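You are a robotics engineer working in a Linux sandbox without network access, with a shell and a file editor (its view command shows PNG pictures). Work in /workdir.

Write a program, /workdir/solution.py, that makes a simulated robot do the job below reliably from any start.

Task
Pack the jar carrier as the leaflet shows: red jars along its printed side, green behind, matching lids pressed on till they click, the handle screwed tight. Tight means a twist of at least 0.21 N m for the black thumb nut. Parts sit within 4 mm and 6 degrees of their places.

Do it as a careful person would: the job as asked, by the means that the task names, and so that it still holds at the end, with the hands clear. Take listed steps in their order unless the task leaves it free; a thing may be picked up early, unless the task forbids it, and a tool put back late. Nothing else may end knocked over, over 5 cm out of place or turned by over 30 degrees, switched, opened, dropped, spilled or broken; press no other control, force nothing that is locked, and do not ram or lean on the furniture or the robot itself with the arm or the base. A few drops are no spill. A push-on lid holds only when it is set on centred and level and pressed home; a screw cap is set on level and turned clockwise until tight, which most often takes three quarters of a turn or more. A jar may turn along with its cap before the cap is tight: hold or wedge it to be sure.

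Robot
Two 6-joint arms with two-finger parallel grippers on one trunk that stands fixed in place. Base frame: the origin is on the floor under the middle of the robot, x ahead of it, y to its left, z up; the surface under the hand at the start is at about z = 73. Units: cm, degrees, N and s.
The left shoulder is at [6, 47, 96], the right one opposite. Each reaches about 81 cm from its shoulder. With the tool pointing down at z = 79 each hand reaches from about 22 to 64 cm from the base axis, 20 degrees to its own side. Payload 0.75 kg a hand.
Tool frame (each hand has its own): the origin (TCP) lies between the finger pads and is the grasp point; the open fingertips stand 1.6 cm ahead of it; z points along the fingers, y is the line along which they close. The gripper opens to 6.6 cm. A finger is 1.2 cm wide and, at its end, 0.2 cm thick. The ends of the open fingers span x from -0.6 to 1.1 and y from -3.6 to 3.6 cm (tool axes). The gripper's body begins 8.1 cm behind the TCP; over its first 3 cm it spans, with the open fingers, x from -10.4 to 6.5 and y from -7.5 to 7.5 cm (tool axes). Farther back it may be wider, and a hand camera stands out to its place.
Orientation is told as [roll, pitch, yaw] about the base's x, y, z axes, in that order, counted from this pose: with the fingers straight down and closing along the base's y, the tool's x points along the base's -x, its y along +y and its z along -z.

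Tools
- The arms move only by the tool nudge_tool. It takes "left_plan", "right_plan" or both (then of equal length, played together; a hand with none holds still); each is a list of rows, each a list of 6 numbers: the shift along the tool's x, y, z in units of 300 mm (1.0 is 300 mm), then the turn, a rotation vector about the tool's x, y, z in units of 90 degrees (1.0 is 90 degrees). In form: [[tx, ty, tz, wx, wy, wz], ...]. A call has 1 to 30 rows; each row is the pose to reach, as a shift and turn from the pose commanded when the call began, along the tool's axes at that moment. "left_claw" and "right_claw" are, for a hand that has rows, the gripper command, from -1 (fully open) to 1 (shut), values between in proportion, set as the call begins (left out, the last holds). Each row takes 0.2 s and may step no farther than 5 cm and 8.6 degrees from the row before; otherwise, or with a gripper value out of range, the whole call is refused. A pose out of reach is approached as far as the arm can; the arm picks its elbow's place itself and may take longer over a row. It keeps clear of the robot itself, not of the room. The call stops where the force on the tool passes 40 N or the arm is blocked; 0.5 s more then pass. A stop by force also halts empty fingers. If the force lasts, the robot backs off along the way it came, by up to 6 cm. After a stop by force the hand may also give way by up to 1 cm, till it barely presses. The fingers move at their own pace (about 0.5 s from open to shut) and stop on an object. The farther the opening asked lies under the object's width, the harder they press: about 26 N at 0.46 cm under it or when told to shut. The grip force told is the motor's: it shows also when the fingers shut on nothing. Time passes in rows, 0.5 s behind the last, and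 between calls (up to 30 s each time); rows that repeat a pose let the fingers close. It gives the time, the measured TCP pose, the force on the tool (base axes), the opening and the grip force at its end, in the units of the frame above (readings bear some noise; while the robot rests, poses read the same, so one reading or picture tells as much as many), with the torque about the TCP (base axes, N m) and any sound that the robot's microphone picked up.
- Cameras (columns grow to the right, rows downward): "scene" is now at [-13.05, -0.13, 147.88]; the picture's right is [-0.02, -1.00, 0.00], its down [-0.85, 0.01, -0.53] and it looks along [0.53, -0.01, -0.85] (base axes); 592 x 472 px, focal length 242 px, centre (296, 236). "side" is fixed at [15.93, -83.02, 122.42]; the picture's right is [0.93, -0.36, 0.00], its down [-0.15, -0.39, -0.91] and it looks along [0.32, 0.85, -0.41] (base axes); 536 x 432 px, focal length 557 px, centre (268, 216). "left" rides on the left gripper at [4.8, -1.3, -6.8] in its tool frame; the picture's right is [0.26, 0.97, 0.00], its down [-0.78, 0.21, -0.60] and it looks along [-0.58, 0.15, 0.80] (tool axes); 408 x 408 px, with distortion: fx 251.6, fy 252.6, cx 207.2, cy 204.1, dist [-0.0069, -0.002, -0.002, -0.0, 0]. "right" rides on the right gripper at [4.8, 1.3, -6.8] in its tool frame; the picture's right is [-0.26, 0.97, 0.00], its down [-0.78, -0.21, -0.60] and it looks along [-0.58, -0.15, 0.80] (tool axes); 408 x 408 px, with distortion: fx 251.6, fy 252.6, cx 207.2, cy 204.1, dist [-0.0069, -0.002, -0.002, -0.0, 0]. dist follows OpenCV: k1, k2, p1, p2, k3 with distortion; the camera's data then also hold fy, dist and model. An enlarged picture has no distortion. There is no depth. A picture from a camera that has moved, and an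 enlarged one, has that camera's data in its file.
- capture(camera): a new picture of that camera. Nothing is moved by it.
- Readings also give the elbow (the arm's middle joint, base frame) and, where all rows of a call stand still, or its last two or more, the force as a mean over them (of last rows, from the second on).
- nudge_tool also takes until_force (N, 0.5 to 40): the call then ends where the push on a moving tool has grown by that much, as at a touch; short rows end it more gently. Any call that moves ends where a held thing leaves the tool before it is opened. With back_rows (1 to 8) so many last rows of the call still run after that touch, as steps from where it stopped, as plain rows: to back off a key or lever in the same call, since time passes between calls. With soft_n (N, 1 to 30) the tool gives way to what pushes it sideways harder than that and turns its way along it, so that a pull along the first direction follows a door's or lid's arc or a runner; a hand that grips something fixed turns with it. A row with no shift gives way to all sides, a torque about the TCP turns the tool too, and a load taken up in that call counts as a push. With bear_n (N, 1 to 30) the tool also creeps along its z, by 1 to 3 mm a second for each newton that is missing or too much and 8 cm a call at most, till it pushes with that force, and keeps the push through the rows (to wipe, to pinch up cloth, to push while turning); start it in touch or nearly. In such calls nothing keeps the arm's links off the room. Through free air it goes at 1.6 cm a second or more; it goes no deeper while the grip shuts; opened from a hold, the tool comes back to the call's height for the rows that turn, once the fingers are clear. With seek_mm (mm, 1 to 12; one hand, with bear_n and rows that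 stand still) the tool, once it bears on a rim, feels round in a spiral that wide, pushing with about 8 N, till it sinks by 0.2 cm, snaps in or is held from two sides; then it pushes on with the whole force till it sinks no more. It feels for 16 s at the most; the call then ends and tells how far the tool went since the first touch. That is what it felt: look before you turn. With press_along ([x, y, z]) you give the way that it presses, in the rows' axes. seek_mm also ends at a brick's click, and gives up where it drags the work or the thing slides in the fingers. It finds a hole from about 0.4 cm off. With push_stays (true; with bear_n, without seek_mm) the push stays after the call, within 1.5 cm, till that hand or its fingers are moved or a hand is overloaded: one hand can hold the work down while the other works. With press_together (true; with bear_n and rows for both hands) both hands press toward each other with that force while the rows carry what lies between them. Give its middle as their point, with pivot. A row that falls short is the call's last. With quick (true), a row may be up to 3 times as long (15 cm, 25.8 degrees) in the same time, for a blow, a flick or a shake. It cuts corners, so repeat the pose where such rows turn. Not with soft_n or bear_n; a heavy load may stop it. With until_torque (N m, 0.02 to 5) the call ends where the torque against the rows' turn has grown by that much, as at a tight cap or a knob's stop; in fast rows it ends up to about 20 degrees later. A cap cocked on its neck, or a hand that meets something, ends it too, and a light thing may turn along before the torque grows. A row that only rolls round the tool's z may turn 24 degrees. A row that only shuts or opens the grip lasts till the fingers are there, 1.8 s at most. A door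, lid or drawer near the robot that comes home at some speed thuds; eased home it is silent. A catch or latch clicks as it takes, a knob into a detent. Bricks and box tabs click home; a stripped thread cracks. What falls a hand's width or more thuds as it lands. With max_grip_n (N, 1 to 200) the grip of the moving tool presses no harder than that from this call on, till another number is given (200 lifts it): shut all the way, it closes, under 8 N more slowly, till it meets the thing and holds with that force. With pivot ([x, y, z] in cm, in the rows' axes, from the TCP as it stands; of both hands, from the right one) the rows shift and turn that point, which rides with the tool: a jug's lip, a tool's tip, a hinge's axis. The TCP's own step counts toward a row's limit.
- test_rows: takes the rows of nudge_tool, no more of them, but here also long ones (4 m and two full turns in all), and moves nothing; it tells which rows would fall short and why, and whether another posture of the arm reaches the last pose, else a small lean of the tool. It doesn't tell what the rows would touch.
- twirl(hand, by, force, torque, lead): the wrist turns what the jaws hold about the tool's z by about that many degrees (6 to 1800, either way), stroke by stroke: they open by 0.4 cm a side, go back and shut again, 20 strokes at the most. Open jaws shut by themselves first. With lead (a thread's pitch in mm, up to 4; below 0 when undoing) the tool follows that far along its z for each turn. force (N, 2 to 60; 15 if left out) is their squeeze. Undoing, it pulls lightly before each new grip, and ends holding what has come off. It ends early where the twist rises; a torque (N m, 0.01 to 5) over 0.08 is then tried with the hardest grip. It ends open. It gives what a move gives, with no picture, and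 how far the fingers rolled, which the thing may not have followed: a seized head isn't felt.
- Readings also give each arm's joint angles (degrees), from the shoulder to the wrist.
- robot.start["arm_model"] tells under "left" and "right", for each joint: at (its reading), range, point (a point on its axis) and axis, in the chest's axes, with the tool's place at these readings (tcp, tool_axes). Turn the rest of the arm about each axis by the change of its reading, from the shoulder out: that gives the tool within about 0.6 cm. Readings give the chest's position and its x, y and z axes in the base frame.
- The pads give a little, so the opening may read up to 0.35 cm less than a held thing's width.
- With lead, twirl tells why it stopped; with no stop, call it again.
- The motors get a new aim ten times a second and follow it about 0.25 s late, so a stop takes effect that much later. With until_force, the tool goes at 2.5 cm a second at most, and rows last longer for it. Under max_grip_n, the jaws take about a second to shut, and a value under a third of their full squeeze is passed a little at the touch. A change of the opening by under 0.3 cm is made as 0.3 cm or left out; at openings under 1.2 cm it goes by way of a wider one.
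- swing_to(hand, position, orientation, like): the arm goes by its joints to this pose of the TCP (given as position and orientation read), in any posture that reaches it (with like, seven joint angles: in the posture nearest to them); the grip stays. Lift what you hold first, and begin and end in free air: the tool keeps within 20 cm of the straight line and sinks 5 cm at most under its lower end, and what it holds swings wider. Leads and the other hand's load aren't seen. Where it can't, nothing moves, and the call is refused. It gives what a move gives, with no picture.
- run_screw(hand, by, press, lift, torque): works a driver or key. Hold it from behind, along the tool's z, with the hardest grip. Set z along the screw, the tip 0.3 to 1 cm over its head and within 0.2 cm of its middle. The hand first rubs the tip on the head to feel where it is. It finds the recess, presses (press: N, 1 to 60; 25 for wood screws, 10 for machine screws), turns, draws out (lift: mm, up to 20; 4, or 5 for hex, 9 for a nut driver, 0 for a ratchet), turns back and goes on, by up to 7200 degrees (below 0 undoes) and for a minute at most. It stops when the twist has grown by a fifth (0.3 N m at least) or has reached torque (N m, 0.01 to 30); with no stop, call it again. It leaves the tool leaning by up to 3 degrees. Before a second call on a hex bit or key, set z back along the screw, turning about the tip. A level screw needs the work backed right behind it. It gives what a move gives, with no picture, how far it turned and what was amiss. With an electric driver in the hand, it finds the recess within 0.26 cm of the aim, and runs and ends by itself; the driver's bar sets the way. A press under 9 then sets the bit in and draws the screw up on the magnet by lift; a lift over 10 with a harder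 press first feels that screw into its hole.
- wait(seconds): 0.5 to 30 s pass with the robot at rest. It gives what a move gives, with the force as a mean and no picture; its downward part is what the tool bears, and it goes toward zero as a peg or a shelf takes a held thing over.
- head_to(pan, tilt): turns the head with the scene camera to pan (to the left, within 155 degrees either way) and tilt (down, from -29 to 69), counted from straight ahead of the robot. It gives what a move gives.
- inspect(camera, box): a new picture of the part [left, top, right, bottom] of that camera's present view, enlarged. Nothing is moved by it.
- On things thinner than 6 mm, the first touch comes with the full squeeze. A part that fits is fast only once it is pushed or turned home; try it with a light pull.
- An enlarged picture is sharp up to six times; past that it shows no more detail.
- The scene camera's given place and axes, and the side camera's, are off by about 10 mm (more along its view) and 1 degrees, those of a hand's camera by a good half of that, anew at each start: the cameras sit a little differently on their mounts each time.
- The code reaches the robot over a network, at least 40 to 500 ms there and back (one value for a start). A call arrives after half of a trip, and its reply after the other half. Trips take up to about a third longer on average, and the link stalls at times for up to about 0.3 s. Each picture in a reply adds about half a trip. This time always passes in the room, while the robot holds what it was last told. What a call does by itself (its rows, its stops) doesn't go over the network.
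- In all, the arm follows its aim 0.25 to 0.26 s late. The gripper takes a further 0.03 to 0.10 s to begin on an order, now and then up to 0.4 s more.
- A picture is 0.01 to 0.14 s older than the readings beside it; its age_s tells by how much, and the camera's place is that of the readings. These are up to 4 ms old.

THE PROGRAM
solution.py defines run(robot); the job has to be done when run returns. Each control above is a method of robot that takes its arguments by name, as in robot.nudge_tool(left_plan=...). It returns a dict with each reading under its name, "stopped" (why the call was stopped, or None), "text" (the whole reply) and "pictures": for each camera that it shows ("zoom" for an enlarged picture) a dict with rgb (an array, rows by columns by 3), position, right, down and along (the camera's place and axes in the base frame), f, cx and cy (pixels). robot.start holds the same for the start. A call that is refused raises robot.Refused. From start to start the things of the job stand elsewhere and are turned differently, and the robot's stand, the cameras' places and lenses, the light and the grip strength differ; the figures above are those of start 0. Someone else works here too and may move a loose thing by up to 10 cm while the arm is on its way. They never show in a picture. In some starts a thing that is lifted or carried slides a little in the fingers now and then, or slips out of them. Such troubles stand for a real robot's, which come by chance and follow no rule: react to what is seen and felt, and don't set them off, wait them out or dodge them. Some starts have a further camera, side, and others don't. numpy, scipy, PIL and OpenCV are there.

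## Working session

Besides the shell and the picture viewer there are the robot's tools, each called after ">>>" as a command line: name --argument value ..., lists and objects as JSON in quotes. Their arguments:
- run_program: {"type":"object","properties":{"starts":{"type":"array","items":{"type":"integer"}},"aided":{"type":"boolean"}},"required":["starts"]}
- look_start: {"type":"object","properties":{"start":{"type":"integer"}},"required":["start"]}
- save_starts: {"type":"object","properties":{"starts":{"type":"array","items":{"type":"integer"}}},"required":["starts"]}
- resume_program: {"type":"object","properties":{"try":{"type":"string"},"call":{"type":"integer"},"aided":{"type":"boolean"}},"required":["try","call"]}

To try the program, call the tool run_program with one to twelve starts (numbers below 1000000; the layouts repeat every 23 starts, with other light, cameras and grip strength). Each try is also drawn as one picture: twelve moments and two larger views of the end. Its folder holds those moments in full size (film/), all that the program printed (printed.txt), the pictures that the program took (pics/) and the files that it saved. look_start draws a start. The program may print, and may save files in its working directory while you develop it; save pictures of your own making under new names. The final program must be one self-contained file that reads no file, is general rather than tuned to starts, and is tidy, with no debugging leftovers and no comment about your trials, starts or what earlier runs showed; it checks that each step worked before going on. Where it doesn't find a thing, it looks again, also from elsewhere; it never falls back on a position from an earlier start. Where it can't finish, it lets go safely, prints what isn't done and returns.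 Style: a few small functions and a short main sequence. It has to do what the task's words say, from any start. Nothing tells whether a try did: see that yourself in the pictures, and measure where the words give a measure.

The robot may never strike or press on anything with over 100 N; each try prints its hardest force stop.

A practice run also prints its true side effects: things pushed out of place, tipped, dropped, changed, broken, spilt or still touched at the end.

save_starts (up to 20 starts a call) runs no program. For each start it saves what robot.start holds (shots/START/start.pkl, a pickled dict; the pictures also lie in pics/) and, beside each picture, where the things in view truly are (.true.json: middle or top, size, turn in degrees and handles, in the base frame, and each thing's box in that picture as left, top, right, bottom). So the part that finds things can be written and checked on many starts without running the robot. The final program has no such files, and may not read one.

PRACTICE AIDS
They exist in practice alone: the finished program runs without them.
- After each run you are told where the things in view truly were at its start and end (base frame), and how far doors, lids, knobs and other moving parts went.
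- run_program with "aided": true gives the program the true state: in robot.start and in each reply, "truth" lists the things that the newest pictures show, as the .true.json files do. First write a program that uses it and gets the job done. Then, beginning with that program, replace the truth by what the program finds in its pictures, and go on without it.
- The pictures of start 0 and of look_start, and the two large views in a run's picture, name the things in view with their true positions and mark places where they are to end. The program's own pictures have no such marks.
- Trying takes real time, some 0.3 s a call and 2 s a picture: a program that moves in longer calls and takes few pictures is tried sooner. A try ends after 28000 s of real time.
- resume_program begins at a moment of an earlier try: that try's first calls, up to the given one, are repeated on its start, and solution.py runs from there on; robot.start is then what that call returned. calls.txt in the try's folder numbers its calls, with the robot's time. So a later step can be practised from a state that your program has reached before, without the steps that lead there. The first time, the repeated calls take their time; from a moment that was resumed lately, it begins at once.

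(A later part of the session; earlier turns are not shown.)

```bash
cd /workdir && cat src/b_shapes.py src/f_arm.py
```

```text
# ---------------------------------------------------------------- shapes

def ring(radius, z, count, x=0.0, y=0.0):
    """Points round a level circle, each with its tangent."""
    angle = np.arange(count) * 2 * np.pi / count
    c, s = np.cos(angle), np.sin(angle)
    return np.c_[x + radius * c, y + radius * s, z + 0 * c, -s, c, 0 * c]


def line(start, end, step=0.5):
    """Points along a straight edge, each with its tangent."""
    start, along = np.array(start, float), np.subtract(end, start)
    count = max(2, int(norm(along) / step))
    share = (np.arange(count)[:, None] + 0.5) / count
    return np.c_[start + share * along, np.tile(along / norm(along), (count, 1))]


class Solid:
    """A convex solid. A round one keeps its axis and radius as `tube`."""

    def __init__(self, corners, edges=None, tube=None):
        self.corners, self.edges, self.tube = np.array(corners, float), edges, tube
        self.planes = np.unique(ConvexHull(self.corners).equations.round(5), axis=0)
        self.low, self.high = self.corners.min(0), self.corners.max(0)

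    def gaps(self, points):
        """How far the points are from this solid and from the room under it."""
        radius = self.tube[1] if self.tube else 0.0
        aside = np.maximum(self.low + radius - points, points - self.high + radius)[:, :2].clip(0)
        return np.hypot((norm(aside, axis=1) - radius).clip(0), (points[:, 2] - self.high[2]).clip(0))

    def distances(self, points):
        """How far the points are outside the solid, at the least."""
        return (points @ self.planes[:, :3].T + self.planes[:, 3]).max(-1)

    def hides(self, eye, points):
        height = points @ self.planes[:, :3].T + self.planes[:, 3] + 0.02
        rate = (eye - points) @ self.planes[:, :3].T
        cut = -height / np.where(np.abs(rate) < 1e-9, 1e-9, rate)
        return np.where(rate < -1e-9, cut, 0).max(1).clip(0) < np.where(rate >= -1e-9, cut, 1).min(1).clip(None, 1)


def block(x, y, z):
    corners = np.array(list(itertools.product(x, y, z)), float)
    pairs = [(i, i | bit) for i in range(8) for bit in (1, 2, 4) if not i & bit]
    return Solid(corners, np.vstack([line(corners[i], corners[j]) for i, j in pairs]))


def rod(radius, z, y=0.0, rims=None):
    corners = np.vstack([ring(radius, level, 16, y=y)[:, :3] for level in z])
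    edges = [ring(radius, level, int(12 + 12 * radius), y=y) for level in (z if rims is None else rims)]
    return Solid(corners, np.vstack([np.zeros((0, 6))] + edges), (y, radius, *z))


def skin(corners, step):
    """Points about a step apart all over the convex hull of these corners."""
    points = []
    for triangle in corners[ConvexHull(corners).simplices]:
        count = int(2 * norm(triangle - np.roll(triangle, 1, 0), axis=1).max() / step) + 1
        shares = [(i, j, count - i - j) for i in range(count + 1) for j in range(count + 1 - i)]
        points.append(np.array(shares) @ triangle / count)
    points = np.vstack([corners] + points)
    return points[np.unique(np.floor(points / step), axis=0, return_index=True)[1]]


class Shape:
    """Solids, the edges that they show, and spots on top where their paint is tested."""

    def __init__(self, solids, paint, spots, marks=()):
        self.solids, self.paint, self.spots = solids, paint, np.array(spots, float)[:, :3]
        self.corners = np.vstack([solid.corners for solid in solids])
        self.height = self.corners[:, 2].max()
        self.round = all(solid.tube for solid in solids)
        edges = [s.edges if s.tube else s.edges[self.creased(s.edges)] for s in solids]
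        self.edges = np.vstack(edges + list(marks))
        self.skin = np.vstack([self.corners] + [skin(solid.corners, 0.8) for solid in solids])
        self.radius = norm(self.corners[:, :2], axis=1).max()

    def rims(self):
        """The edges of blocks that lie on the whole's convex hull, each with the normals of its two faces,
        ordered so that the edge's normal in a picture points outward when the first one faces the camera."""
        hull, rims = ConvexHull(self.corners).equations, []
        for solid in (solid for solid in self.solids if not solid.tube):
            for edge in solid.edges[self.creased(solid.edges)]:
                if (hull[:, :3] @ edge[:3] + hull[:, 3]).max() > -0.01:
                    first, second = solid.planes[np.abs(solid.planes @ np.r_[edge[:3], 1]) < 1e-3, :3]
                    rims.append(np.r_[edge[:3], np.cross(first, second), first, second])
        return np.array(rims)

    def creased(self, edges):
        """False where two blocks meet flush."""
        probes = np.array(list(itertools.product((-0.03, 0.03), repeat=3)))
        filled = sum(np.any([s.distances(edges[:, :3] + probe) < 0 for s in self.solids], 0) for probe in probes)
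        return filled % 4 != 0

    def outline(self, eye):
        """The edges, with the flanks of round parts as they lie when seen from `eye`."""
        edges = [self.edges]
        for y, radius, low, high in (solid.tube for solid in self.solids if solid.tube):
            toward = np.arctan2(eye[1] - y, eye[0])
            half = np.arccos(radius / max(np.hypot(eye[0], eye[1] - y), radius))
            for angle in (toward - half, toward + half) if half > 0.2 else ():
                u, v = radius * np.cos(angle), y + radius * np.sin(angle)
                edges.append(line((u, v, low), (u, v, high), 0.35))
        return np.vstack(edges)


FLOOR, WALL_TOP, POST_TOP, STUD_TOP, STUD_Y, STUD_RADIUS = 0.8, 4.5, 11.8, 15.0, 10.55, 0.38
STUD_AXES = np.array([(0, y, z) for y in (-STUD_Y, STUD_Y) for z in np.arange(STUD_TOP - STUD_RADIUS, WALL_TOP, -0.8)])
CELL_X, CELL_Y, DIVIDER_HEIGHT, JAR_TOP, LID_SEAT, HANDLE_TOP = 3.3, 6.6, 3.6, 6.8, 5.75, POST_TOP + 1.6


def carrier_shape():
    solids = [block((-7.15, 7.15), (-11.45, 11.45), (0, FLOOR))]
    for s in (-1, 1):
        solids += [block((6.35 * s, 7.15 * s), (-11.45, 11.45), (FLOOR, WALL_TOP)),
                   block((-6.35, 6.35), (9.65 * s, 11.45 * s), (FLOOR, WALL_TOP)),
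                   block((-1.1, 1.1), (9.86 * s, 11.45 * s), (WALL_TOP, POST_TOP)),
                   rod(STUD_RADIUS, (POST_TOP, STUD_TOP), y=STUD_Y * s, rims=())]
    return Shape(solids, "wood", [(x, y, 2) for x in (-6, 0, 6) for y in (-10.5, -5, 0, 5, 10.5)])


def divider_shape(half, notches, notch_z):
    marks = [line((x, y + side, notch_z[0]), (x, y + side, notch_z[1]), 0.3)
             for x in (-0.25, 0.25) for y in notches for side in (-0.3, 0.3)]
    spots = [(0, y, z) for y in np.linspace(1 - half, half - 1, 6) for z in (2.2, 3.2)]
    return Shape([block((-0.25, 0.25), (-half, half), (0, DIVIDER_HEIGHT))], "wood", spots, marks)


RACK_SLOTS = (-3.5, 0.0, 3.5)
SHAPES = {
    "carrier": carrier_shape(),
    "long divider": divider_shape(9.55, (-CELL_X, CELL_X), (1.8, 3.0)),
    "short divider": divider_shape(6.25, (0,), (0.6, 1.8)),
    "rack": Shape([block((-4.75, 4.75), (-5, 5), (0, 1.4))], "wood",
                  [(x, y, 1.4) for x in (-4, -1.7, 1.7, 4) for y in (-4, 0, 4)]),
    "handle": Shape([block((-1.1, 1.1), (-12, 12), (0, 1.6))], "wood", line((0, -12, 1.3), (0, 12, 1.3), 2),
                    [ring(0.47, 1.6, 14, y=y) for y in (-STUD_Y, STUD_Y)]),
    "jar": Shape([rod(2.5, (0.25, 5.55), rims=(0.25, 1.48, 5.06)), rod(2.21, (5.55, 6.6), rims=()),
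                  rod(2.03, (6.6, JAR_TOP), rims=(JAR_TOP,))], "pale", ring(1.4, JAR_TOP, 8)),
    "lid": Shape([rod(2.6, (0, 1.4))], "bright", ring(1.8, 1.4, 8)),
    "nut": Shape([rod(1.47, (0.6, 1.8)), rod(0.9, (0, 0.6), rims=(0,))], "black", ring(0.9, 1.8, 8),
                 [ring(0.36, 1.8, 10)]),
    "pot": Shape([rod(5.5, (0, 9.4))], "green", [(-5, y, z) for y in (-2, 0, 2) for z in (1, 4, 7)]),
}
RACKED = [(kind, shift(x, 0, 0.6)) for kind, x in zip(("short divider", "short divider", "long divider"), RACK_SLOTS)]
LABEL = np.vstack([ring(2.5, z, 20)[:, :3] for z in (1.8, 2.5, 3.3, 4.7)])


def filled_rack(dividers):
    """The rack as one shape with the (kind, place) pairs that stand in it."""
    blocks = [block(*(np.sort(apply(place, SHAPES[kind].corners), 0)[[0, -1]].T)) for kind, place in dividers]
    spots = [apply(place, SHAPES[kind].spots[1::2]) for kind, place in dividers] or [SHAPES["rack"].spots]
    return Shape(SHAPES["rack"].solids + blocks, "wood", np.vstack(spots))


TIP, PAD_X = 1.6, 0.15
FINGER = np.array([(0.634, 0, TIP), (0.634, 0.217, TIP), (-0.333, 0.217, TIP), (-0.333, 0, TIP),
                   (2.45, 0.544, -4), (1.768, 2.638, -4), (-1.768, 2.638, -4), (-2.319, 0.544, -4)])


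def finger_corners(width, side):
    return (FINGER + (0, width / 2, 0)) * (1, side, 1)


def box_corners(x, y, z):
    return np.array(list(itertools.product(x, y, z)), float)


def gripper_hulls(hand, width):
    """The corners of the gripper's convex parts in the tool's frame, the two fingers first."""
    camera_y = -1.3 * SIDE[hand]
    return [finger_corners(width, -1), finger_corners(width, 1),
            box_corners((-2.6, 2.8), (-width / 2 - 2.7, -width / 2 - 0.5), (-8.1, -4)),
            box_corners((-2.6, 2.8), (width / 2 + 0.5, width / 2 + 2.7), (-8.1, -4)),
            box_corners((-2.3, 2.3), (-7.6, 7.6), (-11.5, -8.1)),
            box_corners((-3.8, 3.8), (-4, 4), (-11.5, -8.1)),
            box_corners((3.8, 6.6), (camera_y - 1.1, camera_y + 1.1), (-9.4, -6.6)),
            box_corners((-10.5, -2.5), (-2.4, 2.4), (-14, -8.5)),
            box_corners((-3.3, 3.3), (-3.3, 3.3), (-23, -11.5))]


LINK_HULL = box_corners((-4, 33), (-3.7, 3.7), (-3.7, 5))


# ---------------------------------------------------------------- moving an arm

STIFFNESS = np.array([130, 245, 245, 50, 50, 12])
FRICTION = np.array([0.22, 0.72, 0.35, 0.1, 0.05, 0.25])
LEARNING = np.array([0.6, 0.6, 0.6, 0.3, 0.3, 0.3])
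MOST_BIAS = np.array([0.8, 1.2, 2.5, 0.5, 1.0, 0.6])
JOINT_ENDS = np.array([180, -9.1, 180, 180, 180, 180])
WRIST_TURN = 158.0
WEIGHTS = {"jar": 1.8, "handle": 0.5}
PARKS = {hand: ([30, 38 * side, 100], [0, -40, -62 * side]) for hand, side in SIDE.items()}


def giving(hand, angles, weight, point):
    """How far each joint gives under a weight at a point, which is told from the joints' frames."""
    frames = np.array(joint_frames(hand, angles))
    axes = frames[np.arange(6), :3, ["xyz".index(axis) for axis in JOINT_AXES]]
    torques = (axes * np.cross(point - frames[:6, :3, 3], (0, 0, -weight))).sum(1) / 100
    return np.degrees(torques / STIFFNESS)


def sagging(angles):
    """How far the joints give under the arm's own weight."""
    upper, fore, tool = np.cos(np.radians(np.cumsum(angles[[1, 2, 4]])))
    return np.array([0, 0.42 * upper + 0.94 * fore + 0.2 * tool, 0.58 * fore + 0.2 * tool, 0, 0, 0])


class Arm:
    """Brings the tool to true poses, leading each joint's command by its sag and friction."""

    def __init__(self, robot, hand):
        self.robot, self.hand, self.name = robot, hand, hand.name
        self.bias, self.drag, self.command = np.zeros(6), np.zeros(6), hand.read
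        self.parked, self.adrift, self.load, self.reply, self.heard = False, True, None, robot.start, ""

    @property
    def pose(self):
        return self.hand.tool.pose

    def reading(self, name):
        return self.reply[f"{self.name}_{name}"]

    def call(self, tool, **arguments):
        try:
            self.reply = getattr(self.robot, tool)(**arguments)
        except self.robot.Refused as refusal:
            raise Trouble(f"a move was refused: {refusal}") from refusal
        self.hand.take(self.reply)
        self.heard += "".join(line for line in self.reply["text"].splitlines() if line.startswith("heard"))
        return self.reply

    def holds(self, kind):
        """Whether the fingers are as far apart as they are on such a thing."""
        return 0.8 * WIDTHS[kind] < self.hand.width + 0.15 < WIDTHS[kind] + 0.5

    def swing_to_park(self):
        position, orientation = PARKS[self.name]
        self.call("swing_to", hand=self.name, position=position, orientation=orientation)
        self.command, self.drag, self.parked, self.adrift = tool_at(position, orientation), np.zeros(6), True, False

    def lead(self, angles, push=0.0):
        """How far the commands have to lead the joints for the tool to push down with that force."""
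        weight = WEIGHTS.get(self.load.kind, 0) if self.load else 0
        return (self.bias + FRICTION * self.drag - sagging(angles)
                + giving(self.name, angles, push - weight, joint_frames(self.name, angles)[-1][:3, 3]))

    def commands_for(self, poses, pushes=0.0):
        commands, turned = [], self.hand.angles
        for angles, push in zip(map(self.hand.angles_for, poses), np.broadcast_to(pushes, len(poses))):
            moving = np.abs(angles - turned) > 0.08
            self.drag, turned = np.where(moving, np.sign(angles - turned), self.drag), np.where(moving, angles, turned)
            command = joint_frames(self.name, np.minimum(angles + self.lead(angles, push), JOINT_ENDS))[-1]
            last = commands[-1] if commands else self.command
            change = untwist(inv(last) @ command)
            count = int(max(norm(change[:3]) / 4.8, np.degrees(norm(change[3:])) / 8.2)) + 1
            commands += [last @ twist(change * (k + 1) / count) for k in range(count)]
        return commands

    def send(self, commands, opening=None, **options):
        """Plays the commands, in as many calls as it takes. Tells whether they ended on a torque that was asked."""
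        if opening is not None:
            options[self.name + "_claw"] = float(np.clip(1 - opening / 3.3, -1, 1))
        for first in range(0, len(commands), 30):
            chunk = commands[first:first + 30]
            rows = [(untwist(inv(self.command) @ command) / np.repeat((30, np.pi / 2), 3)).tolist() for command in chunk]
            self.call("nudge_tool", **{self.name + "_plan": rows}, **options)
            self.command, self.parked = chunk[-1], False
            self.adrift |= "out of reach" in self.reply["text"]
            if re.search(rf"out of reach[^(]*\b{len(chunk)} \(", self.reply["text"]):
                self.lose_command()
                raise Trouble("a pose was out of reach")
            if self.reply["stopped"]:
                self.lose_command()
                if "until_torque" in options and "torque" in self.reply["stopped"]:
                    return True
                raise Trouble(self.reply["stopped"])
            if self.load and not self.holds(self.load.kind):
                raise Trouble(f"the {self.load} slipped out")
        return False

    def lose_command(self):
        """After a call that moved the command by itself, it is taken to be where the joints would rest."""
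        self.drag, self.adrift = np.zeros(6), True
        self.command = joint_frames(self.name, self.hand.angles + self.lead(self.hand.angles))[-1]

    def move(self, *legs, opening=None, free=True):
        """Goes along legs of poses, with a short halt after each. In free air it learns how the joints sag."""
        self.send(self.commands_for([pose for leg in legs for pose in leg + leg[-1:]]), opening)
        if free and norm((self.pose - legs[-1][-1])[:3, 3]) > 3:
            raise Trouble("the hand met something")
        if free:
            angles = self.hand.angles
            error = joints_for(self.name, self.command) - angles - self.lead(angles)
            self.bias = np.clip(self.bias + LEARNING * error.clip(-1, 1), -MOST_BIAS, MOST_BIAS)

    def press(self, pose, force, start=0.0):
        """Pushes straight down with a force that grows to so many N, if the tool is held at this pose."""
        pushes = np.r_[np.linspace(start, force, int(abs(force - start) / 2.5) + 2)[1:], force]
        self.send(self.commands_for([within_reach(self.name, pose)] * len(pushes), pushes))

    def rub(self, pose, force, radius):
        """Feels round a pose in a spiral that wide, pushing down with that force."""
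        shares = np.linspace(0, 1, 30)
        spiral = [shift(*(radius * share * turn("z", 1080 * share)[:2, 0])) @ pose for share in shares]
        self.send(self.commands_for([within_reach(self.name, pose) for pose in spiral], force))

    def draw(self, pose, force):
        """Slides the tool to a pose, pushing down with that force."""
        self.send(self.commands_for(sweep(self.name, self.pose, within_reach(self.name, pose), 0.4), force))

    def through(self, *poses, step=0.5, **options):
        """Goes slowly from pose to pose."""
        poses = [within_reach(self.name, pose) for pose in poses]
        self.move(*(sweep(self.name, a, b, step) for a, b in zip([self.pose] + poses, poses)), **options)

    def lower(self, pose, **options):
        """Comes onto a pose from straight above, so that friction always acts on the joints alike."""
        self.through(raised(pose, max(self.pose[2, 3] - 0.3, pose[2, 3] + 0.5)), pose, **options)

    def miss(self, pose, lever=3.0):
        """How far sideways the tool is from a pose, with its turn counted at so many cm."""
        return np.hypot(norm(pose[:2, 3] - self.pose[:2, 3]), lever * norm(untwist(inv(pose) @ self.pose)[3:]))

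    def roll(self, angle, step=23.0, **options):
        """Turns the last joint alone, clockwise for a tool that points down."""
        angles = np.linspace(0, angle, int(abs(angle) / step) + 2)
        return self.send([self.command @ turn("z", value) for value in np.r_[angles[1:], angle, angle]], **options)

    def screw(self, step):
        """Turns what is gripped as far as the wrist goes or till it binds. Tells the greatest twist that was read."""
        twists = [0.0]
        if self.roll(WRIST_TURN - self.hand.angles[5], step, until_torque=0.15):
            while len(twists) < 6 and max(twists) < 0.37:
                self.roll(2.0)
                twists.append(self.reading("wrist_torque")[2])
        return max(twists)

    def grip(self, opening):
        self.send([self.command] * 3, opening)
```

```bash
cd /workdir && cat src/c_vision.py | sed -n 1,310p
```

```text
# ---------------------------------------------------------------- what is believed about poses

class Belief:
    """One Gaussian over the small pose errors of all cameras, joints and things."""

    def __init__(self):
        self.mean, self.cov = np.zeros(0), np.zeros((0, 0))

    def new_slot(self):
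        self.mean, self.cov = np.pad(self.mean, (0, 6)), np.pad(self.cov, (0, 6))
        return slice(len(self.mean) - 6, len(self.mean))


class Node:
    """A frame that lies at `base` in its parent's frame, give or take an error that is estimated."""

    def __init__(self, belief, parent, base, doubt):
        self.belief, self.slot = belief, belief.new_slot()
        self.attach(parent, base, doubt)

    def attach(self, parent, base, doubt):
        self.parent, self.base = parent, base
        self.fade(0.0, doubt)

    def put(self, pose, doubt, parent=None):
        self.attach(parent, pose if parent is None else inv(parent.pose) @ pose, doubt)

    def fade(self, keep, doubt):
        """Keeps only that share of what is known of the error, and adds fresh doubt."""
        self.belief.mean[self.slot] *= keep
        self.belief.cov[self.slot] *= keep
        self.belief.cov[:, self.slot] *= keep
        self.belief.cov[self.slot, self.slot] += doubt

    @property
    def local(self):
        return self.base @ twist(self.belief.mean[self.slot])

    @property
    def pose(self):
        return self.local if self.parent is None else self.parent.pose @ self.local

    def chain(self):
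        return [self] if self.parent is None else self.parent.chain() + [self]

    def jacobian(self):
        matrix, pose = np.zeros((6, len(self.belief.mean))), np.eye(4)
        for node in self.chain():
            pose = pose @ node.local
            matrix[:, node.slot] = adjoint(pose)
        return matrix

    def relative_jacobian(self, other):
        """How the errors move this node against the other one, in this node's axes."""
        return adjoint(inv(self.pose)) @ (self.jacobian() - other.jacobian())


IN_HAND = spread((0.25, 0.06, 0.25), (0.8, 4, 0.8))
NUT_IN_HAND = spread((0.25, 0.06, 0.25), (0.5, 1, 0.5))


class Thing(Node):
    """A part of the job. `holder` is the hand that holds it, if one does, `packed` tells that it was put in,
    and `twist` is the greatest twist that it bore."""

    def __init__(self, belief, kind):
        super().__init__(belief, None, np.eye(4), np.zeros((6, 6)))
        self.kind, self.shape = kind, SHAPES[kind]
        self.redness, self.twist, self.lost, self.packed, self.holder = 0.0, 0.0, False, False, None

    @property
    def colour(self):
        return "" if self.kind not in ("jar", "lid") else "red" if self.redness > 0 else "green"

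    @property
    def missing(self):
        return self.lost or isinstance(self.parent, Thing) and self.parent.missing

    def __repr__(self):
        return f"{self.colour} {self.kind}".strip()

    @property
    def top(self):
        return apply(self.pose, self.shape.corners)[:, 2].max()

    @property
    def body(self):
        """What moves when this thing is pushed: a lid that is on takes its jar along."""
        return self.parent if getattr(self.parent, "kind", "") == "jar" else self

    def play(self):
        """How the thing may shift unseen, in the fingers or on what it stands on."""
        if self.holder:
            carry = adjoint(inv(self.local))
            return carry @ (NUT_IN_HAND if self.kind == "nut" else IN_HAND) @ carry.T
        if self.packed and "divider" in self.kind:
            return on_table(0.08, 2.0 if self.kind == "short divider" else 0.3)
        return on_table(0.25, 0 if self.shape.round else 1.2)

    def loosen(self):
        self.body.fade(1.0, self.play() / 9)

    def hold(self, hand, local):
        self.holder, self.base = hand, local
        self.attach(hand.tool, local, np.zeros((6, 6)))
        self.fade(0.0, self.play() / 4)

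    def set_down(self, parent, level):
        """Takes the thing to be standing where it is let go, at that height."""
        pose, self.holder = self.pose, None
        pose = standing(*pose[:2, 3], yaw_of(pose), level)
        self.put(pose, self.play() + spread((0, 0, 0.04), (0.3, 0.3, 0)) * bool(parent), parent)
        if self.body is not self:
            parent.put(pose @ shift(0, 0, -LID_SEAT), self.play(), parent.parent)
            self.attach(parent, shift(0, 0, LID_SEAT), spread(0.03, (0.3, 0.3, 0)))


def on_table(cm, degrees):
    return spread((cm, cm, 0.01), (0.02, 0.02, degrees))


# ---------------------------------------------------------------- pictures

def ramp(value, low, high):
    return np.clip((value - low) / (high - low), 0, 1)


def thinned(rows, count):
    return rows[np.linspace(0, len(rows) - 1, min(count, len(rows))).astype(int)]


def camera_pose(picture):
    axes = np.array([picture["right"], picture["down"], picture["along"]]).T
    return frame(picture["position"], Rotation.from_matrix(axes).as_matrix())


class View:
    """An undistorted picture. `free` is false where the robot or the picture's border is in the way."""

    def __init__(self, picture, camera):
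        self.camera, self.f, self.rgb = camera, picture["f"], picture["rgb"]
        self.centre = np.array([picture["cx"], picture["cy"]]) - 0.5
        if "dist" in picture:
            lens, ideal = (np.array([[self.f, 0, self.centre[0]], [0, fy, self.centre[1]], [0, 0, 1]])
                           for fy in (picture["fy"], self.f))
            maps = cv2.initUndistortRectifyMap(lens, np.array(picture["dist"]), None, ideal,
                                               self.rgb.shape[1::-1], cv2.CV_32FC1)
            self.rgb = cv2.remap(self.rgb, *maps, cv2.INTER_CUBIC, borderMode=cv2.BORDER_REPLICATE)
        self.image = np.log(cv2.GaussianBlur(self.rgb.astype(np.float32), (0, 0), 0.6) + 25)
        self.free = np.pad(np.ones(np.subtract(self.rgb.shape[:2], 8), bool), 4)
        self.ridges, self.paints = None, None

    def pixels(self, seen):
        """Projects points that are given in the camera's frame."""
        return self.f * seen[..., :2] / np.maximum(seen[..., 2:], 0.01) + self.centre

    def project(self, points):
        return self.pixels(apply(inv(self.camera.pose), points))

    def at(self, layer, pixels):
        index = np.rint(pixels).astype(int)
        return layer[index[..., 1].clip(0, layer.shape[0] - 1), index[..., 0].clip(0, layer.shape[1] - 1)]

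    def cover(self, hulls, margin):
        """A mask of the convex hulls of these sets of corners, widened by so many cm."""
        mask = np.zeros(self.free.shape, np.uint8)
        for seen in (apply(inv(self.camera.pose), corners) for corners in hulls):
            if seen[:, 2].min() > 1:
                outline = cv2.convexHull(self.pixels(seen).astype(np.int32))
                cv2.fillConvexPoly(mask, outline, 1)
                cv2.polylines(mask, [outline], True, 1, int(2 * margin * self.f / seen[:, 2].max()) + 1)
        return mask > 0

    def trace(self, relative, edges):
        """Edge points in the camera's frame, and the edges' normals in the picture."""
        seen = apply(relative, edges[:, :3])
        along = edges[:, 3:6] @ np.swapaxes(relative[..., :3, :3], -1, -2)
        tangent = along[..., :2] * seen[..., 2:] - seen[..., :2] * along[..., 2:]
        return seen, tangent[..., ::-1] * (-1, 1) / (norm(tangent, axis=-1, keepdims=True) + 1e-9)

    def nearest_edges(self, pixels, normals, window):
        """How far along each normal the picture shows an edge, and how clearly (0 to 1)."""
        across, along = np.arange(-window - 1.5, window + 1.51, 0.5), np.linspace(-2.5, 2.5, 5)
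        strip = (pixels[:, None, None] + normals[:, None, None] * across[:, None, None]
                 + (normals[:, ::-1] * (1, -1))[:, None, None] * along[:, None]).astype(np.float32)
        profile = cv2.remap(self.image, strip.reshape(len(pixels), -1, 2), None, cv2.INTER_LINEAR,
                            borderMode=cv2.BORDER_REPLICATE).reshape(len(pixels), len(across), 5, 3).mean(2)
        slope = norm(profile[:, 2:] - profile[:, :-2], axis=2)
        before, here, after, across = slope[:, :-2], slope[:, 1:-1], slope[:, 2:], across[2:-2]
        peak = (here >= before) & (here > after) & (here > 0.025)
        merit = peak * np.minimum(here, 0.25) * np.exp(-0.85 * (across / window) ** 2)
        best = np.arange(len(pixels)), merit.argmax(1)
        fraction = (before - after)[best] / np.minimum((before - 2 * here + after)[best], -1e-6)
        return across[best[1]] + 0.25 * fraction.clip(-1, 1), peak[best] * np.minimum(here[best] / 0.08, 1)

    def edge_scores(self, relatives, edges, count=120):
        """How well the edges meet the picture's, for each of many poses in the camera's frame."""
        if self.ridges is None:
            dx, dy = (cv2.Sobel(self.image, cv2.CV_32F, *order) / 8 for order in ((1, 0), (0, 1)))
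            total = np.sqrt((dx ** 2 + dy ** 2).sum(2)) + 1e-4
            slopes = (norm(dx * np.cos(a) + dy * np.sin(a), axis=2) for a in np.arange(12) * np.pi / 12)
            layers = ((np.tanh(slope / 0.1) * (slope / total) ** 8).astype(np.float32) for slope in slopes)
            self.ridges = np.dstack([(cv2.GaussianBlur(layer, (0, 0), 2) - cv2.GaussianBlur(layer, (0, 0), 6))
                                     * self.free for layer in layers])
        edges, scores = thinned(edges, count), []
        for chunk in np.array_split(relatives, len(relatives) // 1500 + 1):
            seen, normals = self.trace(chunk, edges)
            index = np.rint(self.pixels(seen)).astype(int).clip(0, np.subtract(self.free.shape[::-1], 1))
            slant = np.rint(np.arctan2(normals[..., 1], normals[..., 0]) * 12 / np.pi).astype(int) % 12
            scores.append(self.ridges[index[..., 1], index[..., 0], slant].mean(1))
        return np.concatenate(scores)

    def learn_paints(self, bare):
        """Grades every pixel by its colour against the table's, which shows at the pixels `bare`."""
        light = np.log(cv2.GaussianBlur(self.rgb.astype(np.float32), (0, 0), 0.8) + 6)
        red, green, blue = np.moveaxis(light - np.median(self.at(light, bare), axis=0), 2, 0)
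        warmth, tint = red - blue, red - green - 0.6 * (green - blue)
        paints = {"red": ramp(red - green, 0.3, 0.5), "warmth": warmth.clip(-0.45, 0.6),
                  "green": ramp(green - red, 0.35, 0.55) * ramp(green - blue, -0.3, -0.15)}
        grey = ramp(-warmth, 0.05, 0.18) * (1 - paints["green"])
        paints.update(bright=paints["red"] + paints["green"], pale=grey * ramp(green, -0.15, 0.15),
                      black=grey * ramp(-green, -0.1, 0.15))
        paints["table"] = (ramp(-np.abs(tint), -0.16, -0.11) * ramp(-np.abs(warmth), -0.6, -0.5)
                           * (1 - ramp(-warmth, 0.1, 0.2) * ramp(green, 0.2, 0.35)))
        self.paints = paints

    def warm_rims(self, relatives, edges, gap):
        """For each pose, the share of the outline that is warmer in hue inside than outside."""
        warmth, scores = cv2.GaussianBlur(self.paints["warmth"], (0, 0), gap / 2), []
        for chunk in np.array_split(relatives, len(relatives) // 2000 + 1):
            seen, normals = self.trace(chunk, edges)
            facing = [(edges[:, k:k + 3] @ np.swapaxes(chunk[:, :3, :3], 1, 2) * seen).sum(2) < 0 for k in (6, 9)]
            outward = facing[0].astype(int) - facing[1]
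            pixels, step = self.pixels(seen), gap * normals * outward[..., None]
            rise = ramp(self.at(warmth, pixels - step) - self.at(warmth, pixels + step), 0.02, 0.09)
            scores.append((rise * self.at(self.free, pixels)).sum(1) / np.abs(outward).sum(1).clip(1))
        return np.concatenate(scores)


class Sight:
    """Edges of one body that a view should show, and how well it does."""

    def __init__(self, view, node, edges, share=1.0):
        self.view, self.node, self.edges, self.share, self.support = view, node, edges, share, 0.0

    def measure(self, pose, window):
        """The normal equations for a small twist of the body, in its own axes."""
        relative = inv(self.view.camera.pose) @ pose
        seen, normals = self.view.trace(relative, self.edges)
        offsets, clearness = self.view.nearest_edges(self.view.pixels(seen), normals, window)
        self.support = np.mean(np.minimum(2 * clearness, 1) * (np.abs(offsets) < 1.0))
        scale = self.view.f / seen[:, 2:]
        pull = np.c_[normals, -(normals * seen[:, :2]).sum(1) / seen[:, 2]] * scale @ relative[:3, :3]
        rows = np.c_[pull, np.cross(self.edges[:, :3], pull)]
        weighted = rows * (0.8 * clearness / (1 + (offsets / (0.3 * window)) ** 2))[:, None]
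        return weighted.T @ rows, weighted.T @ offsets

    def refine(self, pose, doubt, windows=(5, 4, 3, 2, 2)):
        """Fits this body alone, with the camera as it is believed to be."""
        error = np.zeros(6)
        for window in windows:
            matrix, vector = self.measure(pose @ twist(error), window)
            error = np.linalg.solve(np.eye(6) + doubt @ matrix, doubt @ (vector + matrix @ error))
        self.measure(pose @ twist(error), 2)
        return pose @ twist(error)


MODEL_DOUBT = spread(0.015, 0.1)


def fit_sights(belief, sights, prior, windows):
    """Moves the belief's mean to fit all sights at once. Gives the covariance that results."""
    size = len(prior)
    for window in windows:
        total, pull = np.zeros((size, size)), np.zeros(size)
        for sight in sights:
            matrix, vector = sight.measure(sight.node.pose, window)
            moves = sight.node.relative_jacobian(sight.view.camera)
            soften = moves.T @ inv(np.eye(6) + matrix @ MODEL_DOUBT)
            total += soften @ matrix @ moves
            pull += soften @ vector
        cov = np.linalg.solve(np.eye(size) + belief.cov @ total, belief.cov)
        belief.mean = prior + cov @ (pull + total @ (belief.mean - prior))
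    return (cov + cov.T) / 2


def steer(node, other, change):
    """Changes the belief's mean as little as may be, so that `node` makes this twist against `other`."""
    moves = node.relative_jacobian(other)
    gain = node.belief.cov @ moves.T
    node.belief.mean = node.belief.mean + gain @ np.linalg.solve(moves @ gain + spread(0.02, 0.02), change)


def steps(reach, step):
    count = int(reach / step + 0.5)
    return np.arange(-count, count + 1) * step


def twists_from(vectors):
    poses = np.tile(np.eye(4), (len(vectors), 1, 1))
    poses[:, :3, 3], poses[:, :3, :3] = vectors[:, :3], Rotation.from_rotvec(vectors[:, 3:]).as_matrix()
    return poses


def twists(*axes):
    """The poses for all combinations of values along and about the six axes (cm, degrees)."""
    grid = np.stack(np.meshgrid(*axes, indexing="ij"), -1).reshape(-1, 6)
    return twists_from(np.c_[grid[:, :3], np.radians(grid[:, 3:])])
```

```bash
cd /workdir && cat src/a_geometry.py; cat dev/z_debug.py
```

```text
"""Packs the jar carrier as its leaflet shows. Lengths are in cm, angles in degrees."""
import contextlib
import functools
import itertools
import re
from collections import namedtuple

import cv2
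import numpy as np
from scipy.spatial import ConvexHull
from scipy.spatial.transform import Rotation

TABLE = 73.0
SIDE = {"left": 1, "right": -1}
OTHER = {"left": "right", "right": "left"}
inv = np.linalg.inv
norm = np.linalg.norm


class Trouble(Exception):
    """Something did not go as planned."""


# ---------------------------------------------------------------- frames

def frame(position=(0, 0, 0), rotation=np.eye(3)):
    pose = np.eye(4)
    pose[:3, 3], pose[:3, :3] = position, rotation
    return pose


def shift(x=0.0, y=0.0, z=0.0):
    return frame((x, y, z))


def turn(axis, angle):
    i, j = {"x": (1, 2), "y": (2, 0), "z": (0, 1)}[axis]
    c, s = np.cos(np.radians(angle)), np.sin(np.radians(angle))
    pose = np.eye(4)
    pose[[i, i, j, j], [i, j, i, j]] = c, -s, s, c
    return pose


def standing(x, y, yaw=0.0, z=TABLE):
    return shift(x, y, z) @ turn("z", yaw)


def yaw_of(pose):
    return np.degrees(np.arctan2(pose[1, 0], pose[0, 0]))


def tilt_of(pose):
    return np.degrees(np.arccos(np.clip(pose[2, 2], -1, 1)))


def twist(vector):
    """The pose for a shift and a rotation vector in radians."""
    return frame(vector[:3], cv2.Rodrigues(np.asarray(vector[3:], float))[0])


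def untwist(pose):
    return np.r_[pose[:3, 3], Rotation.from_matrix(pose[:3, :3]).as_rotvec()]


def adjoint(pose):
    """Carries a small twist from the axes of `pose` into those of its parent."""
    rotation, matrix = pose[:3, :3], np.zeros((6, 6))
    matrix[:3, :3] = matrix[3:, 3:] = rotation
    matrix[:3, 3:] = np.cross(pose[:3, 3], rotation.T).T
    return matrix


def apply(pose, points):
    """Moves points by one pose, or by each of a stack of poses."""
    moved = np.asarray(points) @ np.swapaxes(pose[..., :3, :3], -1, -2)
    return moved + (pose[:3, 3] if pose.ndim == 2 else pose[..., None, :3, 3])


def spread(cm, degrees):
    """The covariance of a small twist with these deviations along and about the axes."""
    return np.diag(np.r_[np.broadcast_to(cm, 3), np.radians(np.broadcast_to(degrees, 3))] ** 2)


# ---------------------------------------------------------------- arm kinematics

UPPER_ARM, FOREARM, WRIST = 30.594, 30.0, 20.0
JOINT_AXES = "zyyxyx"
LINKS = (0, UPPER_ARM, FOREARM, 0, 0, WRIST)
DOWN = turn("y", 180)


def shoulder(hand):
    return np.array([6.0, 47.0 * SIDE[hand], 96.0])


def tool_at(position, orientation):
    return frame(position, Rotation.from_euler("xyz", orientation, degrees=True).as_matrix()) @ DOWN


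def joint_frames(hand, joints):
    """The frame of each joint, and last that of the tool."""
    pose, frames = frame(shoulder(hand)), []
    for axis, angle, link in zip(JOINT_AXES, joints, LINKS):
        frames.append(pose @ turn(axis, angle))
        pose = frames[-1] @ shift(link)
    return frames + [pose @ turn("y", 90)]


def wrist_reach(hand, tool):
    """From the shoulder to the wrist's centre, for one tool pose or a stack of them."""
    return tool[..., :3, 3] - WRIST * tool[..., :3, 2] - shoulder(hand)


def joints_for(hand, tool):
    """The joint angles for one tool pose or a stack of them."""
    x, y, z = wrist_reach(hand, tool).T
    length, swing = norm([x, y, z], axis=0), np.arctan2(y, x)
    elbow = np.arccos(np.clip((length ** 2 - UPPER_ARM ** 2 - FOREARM ** 2) / (2 * UPPER_ARM * FOREARM), -1, 1))
    lift = np.arcsin(z / length) + np.arctan2(FOREARM * np.sin(elbow), UPPER_ARM + FOREARM * np.cos(elbow))
    forearm = Rotation.from_euler("ZY", np.transpose([swing, elbow - lift]))
    wrist = forearm.inv() * Rotation.from_matrix((tool @ turn("y", -90))[..., :3, :3])
    return np.degrees(np.concatenate([np.transpose([swing, -lift, elbow]), wrist.as_euler("XYX")], -1))


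def wrist_ease(hand, tool):
    """By how many degrees the wrist stays clear of its joints' ends and of lying straight, where it locks."""
    swivel, bend, roll = np.abs(joints_for(hand, tool)[..., 3:]).T
    return np.min([(120 - swivel) / 2, bend - 14, 120 - bend, 165 - roll], 0)

# ================= debug hooks (dev only)
import os, pickle, time, traceback
np.set_printoptions(suppress=True, linewidth=200, precision=2)
DBG = dict(n=0, calls=0, truth=None, t=0.0, pics=True, packer=None)
_print = print
LOGF = open("log.txt", "w")
def dbg(*a):
    _print(f"{DBG['calls']:4d} {DBG['t']:6.1f}", *a, file=LOGF, flush=True)
class Spy:
    def __init__(s, robot): s.r = robot; s.start = robot.start; s.Refused = robot.Refused
    def __getattr__(s, name):
        def call(**k):
            r = getattr(s.r, name)(**k); DBG["calls"] += 1
            if name in ("capture", "inspect"): DBG["pic"] = DBG.get("pic", -1) + 1; list(r["pictures"].values())[0]["n"] = DBG["pic"]
            if "truth" in r: DBG["truth"] = r["truth"]
            if "time" in r: DBG["t"] = r["time"]
            if name not in ("capture", "inspect"):
                extra = [l for l in r["text"].split("\n") if l.strip() and not l.startswith(("left_", "right_", "time", "chest", "head pan", "truth", "left joints", "right joints"))]
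                if extra: dbg("   TEXT", name, " | ".join(extra)[:600])
            return r
        return call
def overlay(view, w, scale=2):
    im = cv2.resize(view.rgb, None, fx=scale, fy=scale, interpolation=cv2.INTER_CUBIC)
    for s in w.sights(view):
        for p in view.project(apply(s.node.pose, s.edges[:, :3])):
            cv2.circle(im, tuple(np.round(((p + .5) * scale - .5) * 16).astype(int).tolist()), 12, (255, 0, 255) if s.node.holder else (0, 255, 255), -1, cv2.LINE_AA, 4)
    return im
def fmt(pose):
    v = untwist(pose); return f"[{v[0]:.2f} {v[1]:.2f} {v[2]:.2f} | {np.degrees(v[3]):.1f} {np.degrees(v[4]):.1f} {np.degrees(v[5]):.1f}]"
def wrap(cls, name, after=None, before=None):
    if not hasattr(cls, name): return
    old = getattr(cls, name)
    def new(self, *a, **k):
        st = before(self, *a, **k) if before else None
        r = old(self, *a, **k)
        if after: after(self, r, st, *a, **k)
        return r
    setattr(cls, name, new)
wrap(View, "__init__", lambda v, r, st, picture, camera: setattr(v, "n", picture.get("n")))
def _track_b(w, views, things): return [(t, t.pose, inv(views[0].camera.pose) @ t.pose) for t in things], views[0].camera.pose
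def _track_a(w, r, st, views, things):
    DBG["n"] += 1; v = views[0]; cam = "scene" if v.camera is w.scene else [h.name for h in w.hands.values() if h.camera is v.camera][0]
    s = "; ".join(f"{t} {r.get(t, -1):.2f} d{v.camera.pose[:3, :3] @ ((inv(v.camera.pose) @ t.pose)[:3, 3] - rel[:3, 3])}" + (f" tilt {tilt_of(t.pose):.1f}" if t.holder else "") for t, p, rel in st[0][:3])
    low = [f"{t}:{x:.2f}" for t, x in r.items() if x < 0.5]
    dbg(f"  look#{DBG['n']} {cam} mean {np.mean(list(r.values()) or [0]):.2f} n{len(r)}", s, "LOW" if low else "", *low)
    if DBG["pics"]:
        cv2.imwrite(f"o{DBG['n']:03d}_{cam}.jpg", overlay(v, w)[..., ::-1], [1, 85])
        pickle.dump(dict(cam=v.camera.pose, f=v.f, centre=v.centre, things=[(t.kind, t.pose, bool(t.holder)) for t in w.known()], call=DBG["calls"], pic=v.n, tools={n: (h.tool.pose, h.width) for n, h in w.hands.items()}), open(f"o{DBG['n']:03d}_{cam}.pkl", "wb"))
wrap(World, "track", _track_a, _track_b)
def _move_a(arm, r, st, *legs, **k):
    tgt = legs[-1][-1]
    dbg(f" move {arm.name[0]} {[len(l) for l in legs]} to {tgt[:3, 3]} lean {180 - tilt_of(tgt):.0f} err {arm.pose[:3, 3] - tgt[:3, 3]} {np.degrees(norm(untwist(inv(tgt) @ arm.pose)[3:])):.1f} dq {arm.hand.angles - arm.hand.angles_for(tgt)} F {arm.reading('contact_force')} w {arm.hand.width}")
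wrap(Arm, "move", _move_a)
MOVES = open("moves.pkl", "wb")
def _send_a(arm, r, st, commands, *a, **k):
    pickle.dump(dict(hand=arm.name, qc=joints_for(arm.name, arm.command), q=arm.hand.angles, q0=st, drag=arm.drag, load=arm.load.kind if arm.load else None, by=traceback.extract_stack()[-3].name, n=len(commands), call=DBG["calls"], F=arm.reading("contact_force"), T=arm.reading("wrist_torque"), qr=arm.reading("joint angles"), bias=arm.bias.copy(), stop=r, z=arm.pose[2, 3]), MOVES); MOVES.flush()
wrap(Arm, "send", _send_a, lambda arm, *a, **k: arm.hand.angles.copy())
wrap(Arm, "press", lambda arm, r, st, tgt, force, *a: dbg(f" press {arm.name[0]} {force} err {arm.pose[:3, 3] - tgt[:3, 3]} {np.degrees(norm(untwist(inv(tgt) @ arm.pose)[3:])):.1f} dq {arm.hand.angles - arm.hand.angles_for(tgt)} F {arm.reading('contact_force')} T {arm.reading('wrist_torque')} w {arm.hand.width}"))
wrap(Arm, "grip", lambda arm, r, st, *a, **k: dbg(f" grip {arm.name[0]} {a} w {arm.hand.width} f {arm.reading('grasp_force')} F {arm.reading('contact_force')}"))
wrap(Packer, "pick", None, lambda p, arm, thing, plan: dbg(f"PICK {thing} {arm.name} at {thing.pose[:2, 3]} cost {plan.cost:.1f} lean {180 - tilt_of(plan.grasp.tool):.0f} tcp {plan.grasp.tool[:3, 3]}"))
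for _n in ("pull", "put_on_table", "bring", "seat", "release", "set_aside", "clear_hands", "find_things", "put_back", "put_anywhere", "straighten", "drag_nearer", "fit_lid", "fit_handle", "fit_nut", "tip_in", "centre"):
    wrap(Packer, _n, None, lambda p, *a, _n=_n, **k: dbg(_n.upper(), *[x[:3, 3] if isinstance(x, np.ndarray) else x for x in a if isinstance(x, (np.ndarray, Thing))]))
def _thr(p, r, st, arm, place):
    c = p.world.carrier; dbg("  THREADED", r, "ends", apply(inv(c.pose) @ arm.load.pose, [(0, y, 0) for y in (-STUD_Y, STUD_Y)]).ravel())
wrap(Packer, "threaded", _thr)
wrap(Arm, "rub", lambda arm, r, st, tgt, *a: dbg(f" rub {a} err {arm.pose[:3, 3] - tgt[:3, 3]} F {arm.reading('contact_force')}"))
wrap(Arm, "roll", lambda arm, r, st, *a, **k: dbg(f" roll {np.round(a, 1)} {r} j6 {arm.hand.angles[5]:.1f} z {arm.pose[2, 3] - TABLE:.2f} F {arm.reading('contact_force')} T {arm.reading('wrist_torque')} w {arm.hand.width}"))
wrap(Packer, "over_nut", lambda p, r, st, arm, nut, *a: DBG.update(nut=nut))
wrap(Arm, "screw", lambda arm, r, st, *a: dbg(f" SCREW {a} twist {r} nut z {DBG['nut'].pose[2, 3] - TABLE:.2f}"))
wrap(Packer, "inspect", lambda p, r, st, *a: dbg("INSPECT", r, np.array([p.fault(s) for s in STEPS])))
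def truth_report(p):
    T = DBG["truth"]
    if not T: return
    T = [t for t in T if "centre" in t]
    c = [t for t in T if t["name"] == "jar carrier"]
    if not c: return
    C = standing(*c[0]["centre"][:2], c[0]["yaw"] + 90); dbg("   TRUE carrier", c[0]["centre"], c[0]["yaw"] + 90, "believed", p.world.carrier.pose[:2, 3], round(yaw_of(p.world.carrier.pose), 1))
    for t in T:
        q = apply(inv(C), np.array(t["centre"]))
        if t is not c[0] and abs(q[0]) < 8 and abs(q[1]) < 12: dbg("   TRUE", t["name"], q, "yaw", t["yaw"] - c[0]["yaw"], "tilt", t["tilt"], t["foot_top_z"])
def _pack_b(p, k):
    step = STEPS[k]; dbg(f"STEP {k} {step.colour} {step.kind}")
    state = dict(world=p.world, overview=p.overview, arms={n: {k: v for k, v in vars(a).items() if k != "robot"} for n, a in p.arms.items()}, calls=DBG["calls"], other={k: v for k, v in vars(p).items() if k not in ("robot", "world", "planner", "arms", "overview")})
    class P(pickle.Pickler):
        def persistent_id(s, o):
            if isinstance(o, type) and o.__name__ in globals() and globals()[o.__name__] is o and o.__module__ == World.__module__: return ("cls", o.__name__)
            if isinstance(o, Shape): return ("shape", [k for k, v in SHAPES.items() if v is o][0])
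    P(open(f"state{k}.pkl", "wb")).dump(state)
    if k >= STOP: raise SystemError("STOP")
wrap(Packer, "achieve", lambda p, r, st, k: (k in (2, 8, 14, 17) and truth_report(p), dbg("   FAULTS", np.array([p.fault(s) for s in STEPS[:k + 1]]))), _pack_b)
def print(*a):
    dbg("PRINT", *a); _print(*[str(x)[:90] for x in a])
wrap(World, "survey", lambda w, r, st, *a, **k: dbg("SURVEY lacking", w.lacking()))
def load_state(p, path):
    class U(pickle.Unpickler):
        def persistent_load(s, i): return globals()[i[1]] if i[0] == "cls" else SHAPES[i[1]]
    st = U(open(path, "rb")).load(); p.world = st["world"]; p.overview = st["overview"]; p.planner = Planner(p.world); DBG["calls"] = st["calls"]; vars(p).update(st["other"])
    for n, a in p.arms.items(): vars(a).update(st["arms"][n])
_run = run
def run(robot):
    t0 = time.time()
    try:
        if RESUME:
            p = Packer.__new__(Packer); p.robot = Spy(robot); p.arms = {n: Arm.__new__(Arm) for n in SIDE}
            for a in p.arms.values(): a.robot = p.robot
            load_state(p, RESUME[0]); resumed(p, RESUME[1])
        else:
            globals()["STEPS_"] = STEPS; _run(Spy(robot))
    except Exception:
        dbg(' / '.join(l.strip() for l in traceback.format_exc().split(chr(10)) if 'in new' not in l and 'r = old' not in l and '~~' not in l and '^^' not in l)[-700:]); print(traceback.format_exc().strip().split(chr(10))[-1][-200:])
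    print("calls", DBG["calls"], "sim", DBG["t"], "real", round(time.time() - t0))
def resumed(p, k):
    for t in p.world.things: vars(t).setdefault("twist", 0.0)
    for a in p.arms.values(): vars(a).setdefault("adrift", False)
    if not p.world.known("pot"): p.clear_hands(); p.find_things(STEPS[k])
    for stage in STAGES:
        for number in stage:
            if number >= k: p.achieve(number)
        if stage[-1] >= k:
            for number in p.inspect(sorted({*SHORTS, *stage})): p.achieve(number)
```

```bash
cd /workdir && for d in runs/0{1[0-9],2[0-9]}_start*; do [ -f $d/log.txt ] || continue; n=$(grep -c "PICK" $d/log.txt); s=$(grep -E "PRINT.*(slipped|left the|leaves|fell)" $d/log.txt | cut -c1-90 | tr '\n' ';'); e=$(grep -E "PRINT (The carrier is|Not done|Giving)" $d/log.txt | head -1 | cut -c13-70); echo "$(basename $d) picks $n | $s | $e"; done | awk '{ if ($3>8) print }'
```

```text
012_start9 picks 15 |  | 
014_start0 picks 19 |  212  380.8 PRINT Looking again: stopped in row 6 (left hand): the held thing left the too; | 
014_start1 picks 18 |  | 
014_start10 picks 16 |  | 
014_start2 picks 11 |  | 
014_start7 picks 19 |  | 
014_start9 picks 16 |  | 
020_start11 picks 22 |  | PRINT Not done: green lid
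020_start12 picks 22 |  | PRINT The carrier is packed.
020_start13 picks 23 |  | PRINT Not done: red jar
020_start14 picks 14 |  266  429.3 PRINT Looking again: stopped in row 7 (left hand): the held thing left the too; | PRINT Giving up: the red jar could not be packed
020_start2 picks 21 |  | PRINT The carrier is packed.
020_start3 picks 27 |  346  561.8 PRINT Looking again: stopped in row 5 (left hand): the held thing left the too; 559  880.5 PRINT Looking again: stopped in row 6 (left hand): the held thing left the too; | PRINT The carrier is packed.
020_start4 picks 22 |  | PRINT The carrier is packed.
020_start5 picks 22 |  | PRINT Giving up: the green lid could not be packed
020_start6 picks 20 |  | PRINT Giving up: the green lid could not be packed
020_start7 picks 20 |  | PRINT The carrier is packed.
021_start1 picks 16 |  368  676.5 PRINT Looking again: stopped in row 11 (left hand): the held thing left the to; | PRINT Giving up: the red jar could not be packed
021_start11 picks 21 |  | PRINT The carrier is packed.
021_start13 picks 22 |  | PRINT Giving up: the nut could not be packed
021_start15 picks 28 |  | PRINT Giving up: the red lid could not be packed
021_start16 picks 23 |  | PRINT The carrier is packed.
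021_start17 picks 12 |  | PRINT Giving up: the green jar could not be packed
021_start18 picks 23 |  | PRINT The carrier is packed.
021_start19 picks 24 |  509  845.5 PRINT Looking again: stopped in row 5 (left hand): the held thing left the too; | PRINT The carrier is packed.
021_start5 picks 9 |  | PRINT Giving up: the green jar could not be packed
021_start6 picks 21 |  | PRINT The carrier is packed.
021_start8 picks 23 |  | PRINT The carrier is packed.
025_start23 picks 22 |  191  369.8 PRINT Looking again: stopped in row 7 (left hand): the held thing left the too; 295  542.6 PRINT Looking again: stopped in row 5 (left hand): the held thing left the too; 541  918.1 PRINT Looking again: stopped in row 5 (left hand): the held thing left the too; | PRINT Giving up: the handle could not be packed
025_start24 picks 27 |  | PRINT The carrier is packed.
025_start26 picks 26 |  | PRINT The carrier is packed.
025_start27 picks 22 |  239  425.2 PRINT Looking again: stopped in row 6 (left hand): the held thing left the too; | PRINT The carrier is packed.
025_start28 picks 23 |  | PRINT The carrier is packed.
025_start33 picks 21 |  | PRINT The carrier is packed.
025_start35 picks 20 |  | PRINT The carrier is packed.
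025_start36 picks 20 |  | PRINT The carrier is packed.
025_start37 picks 20 |  | PRINT The carrier is packed.
025_start38 picks 29 |  | PRINT The carrier is packed.
025_start39 picks 22 |   33   68.5 PRINT Looking again: stopped in row 6 (right hand): the held thing left the to; 272  504.3 PRINT Looking again: stopped in row 5 (left hand): the held thing left the too; | PRINT The carrier is packed.
025_start40 picks 24 |  | PRINT The carrier is packed.
```

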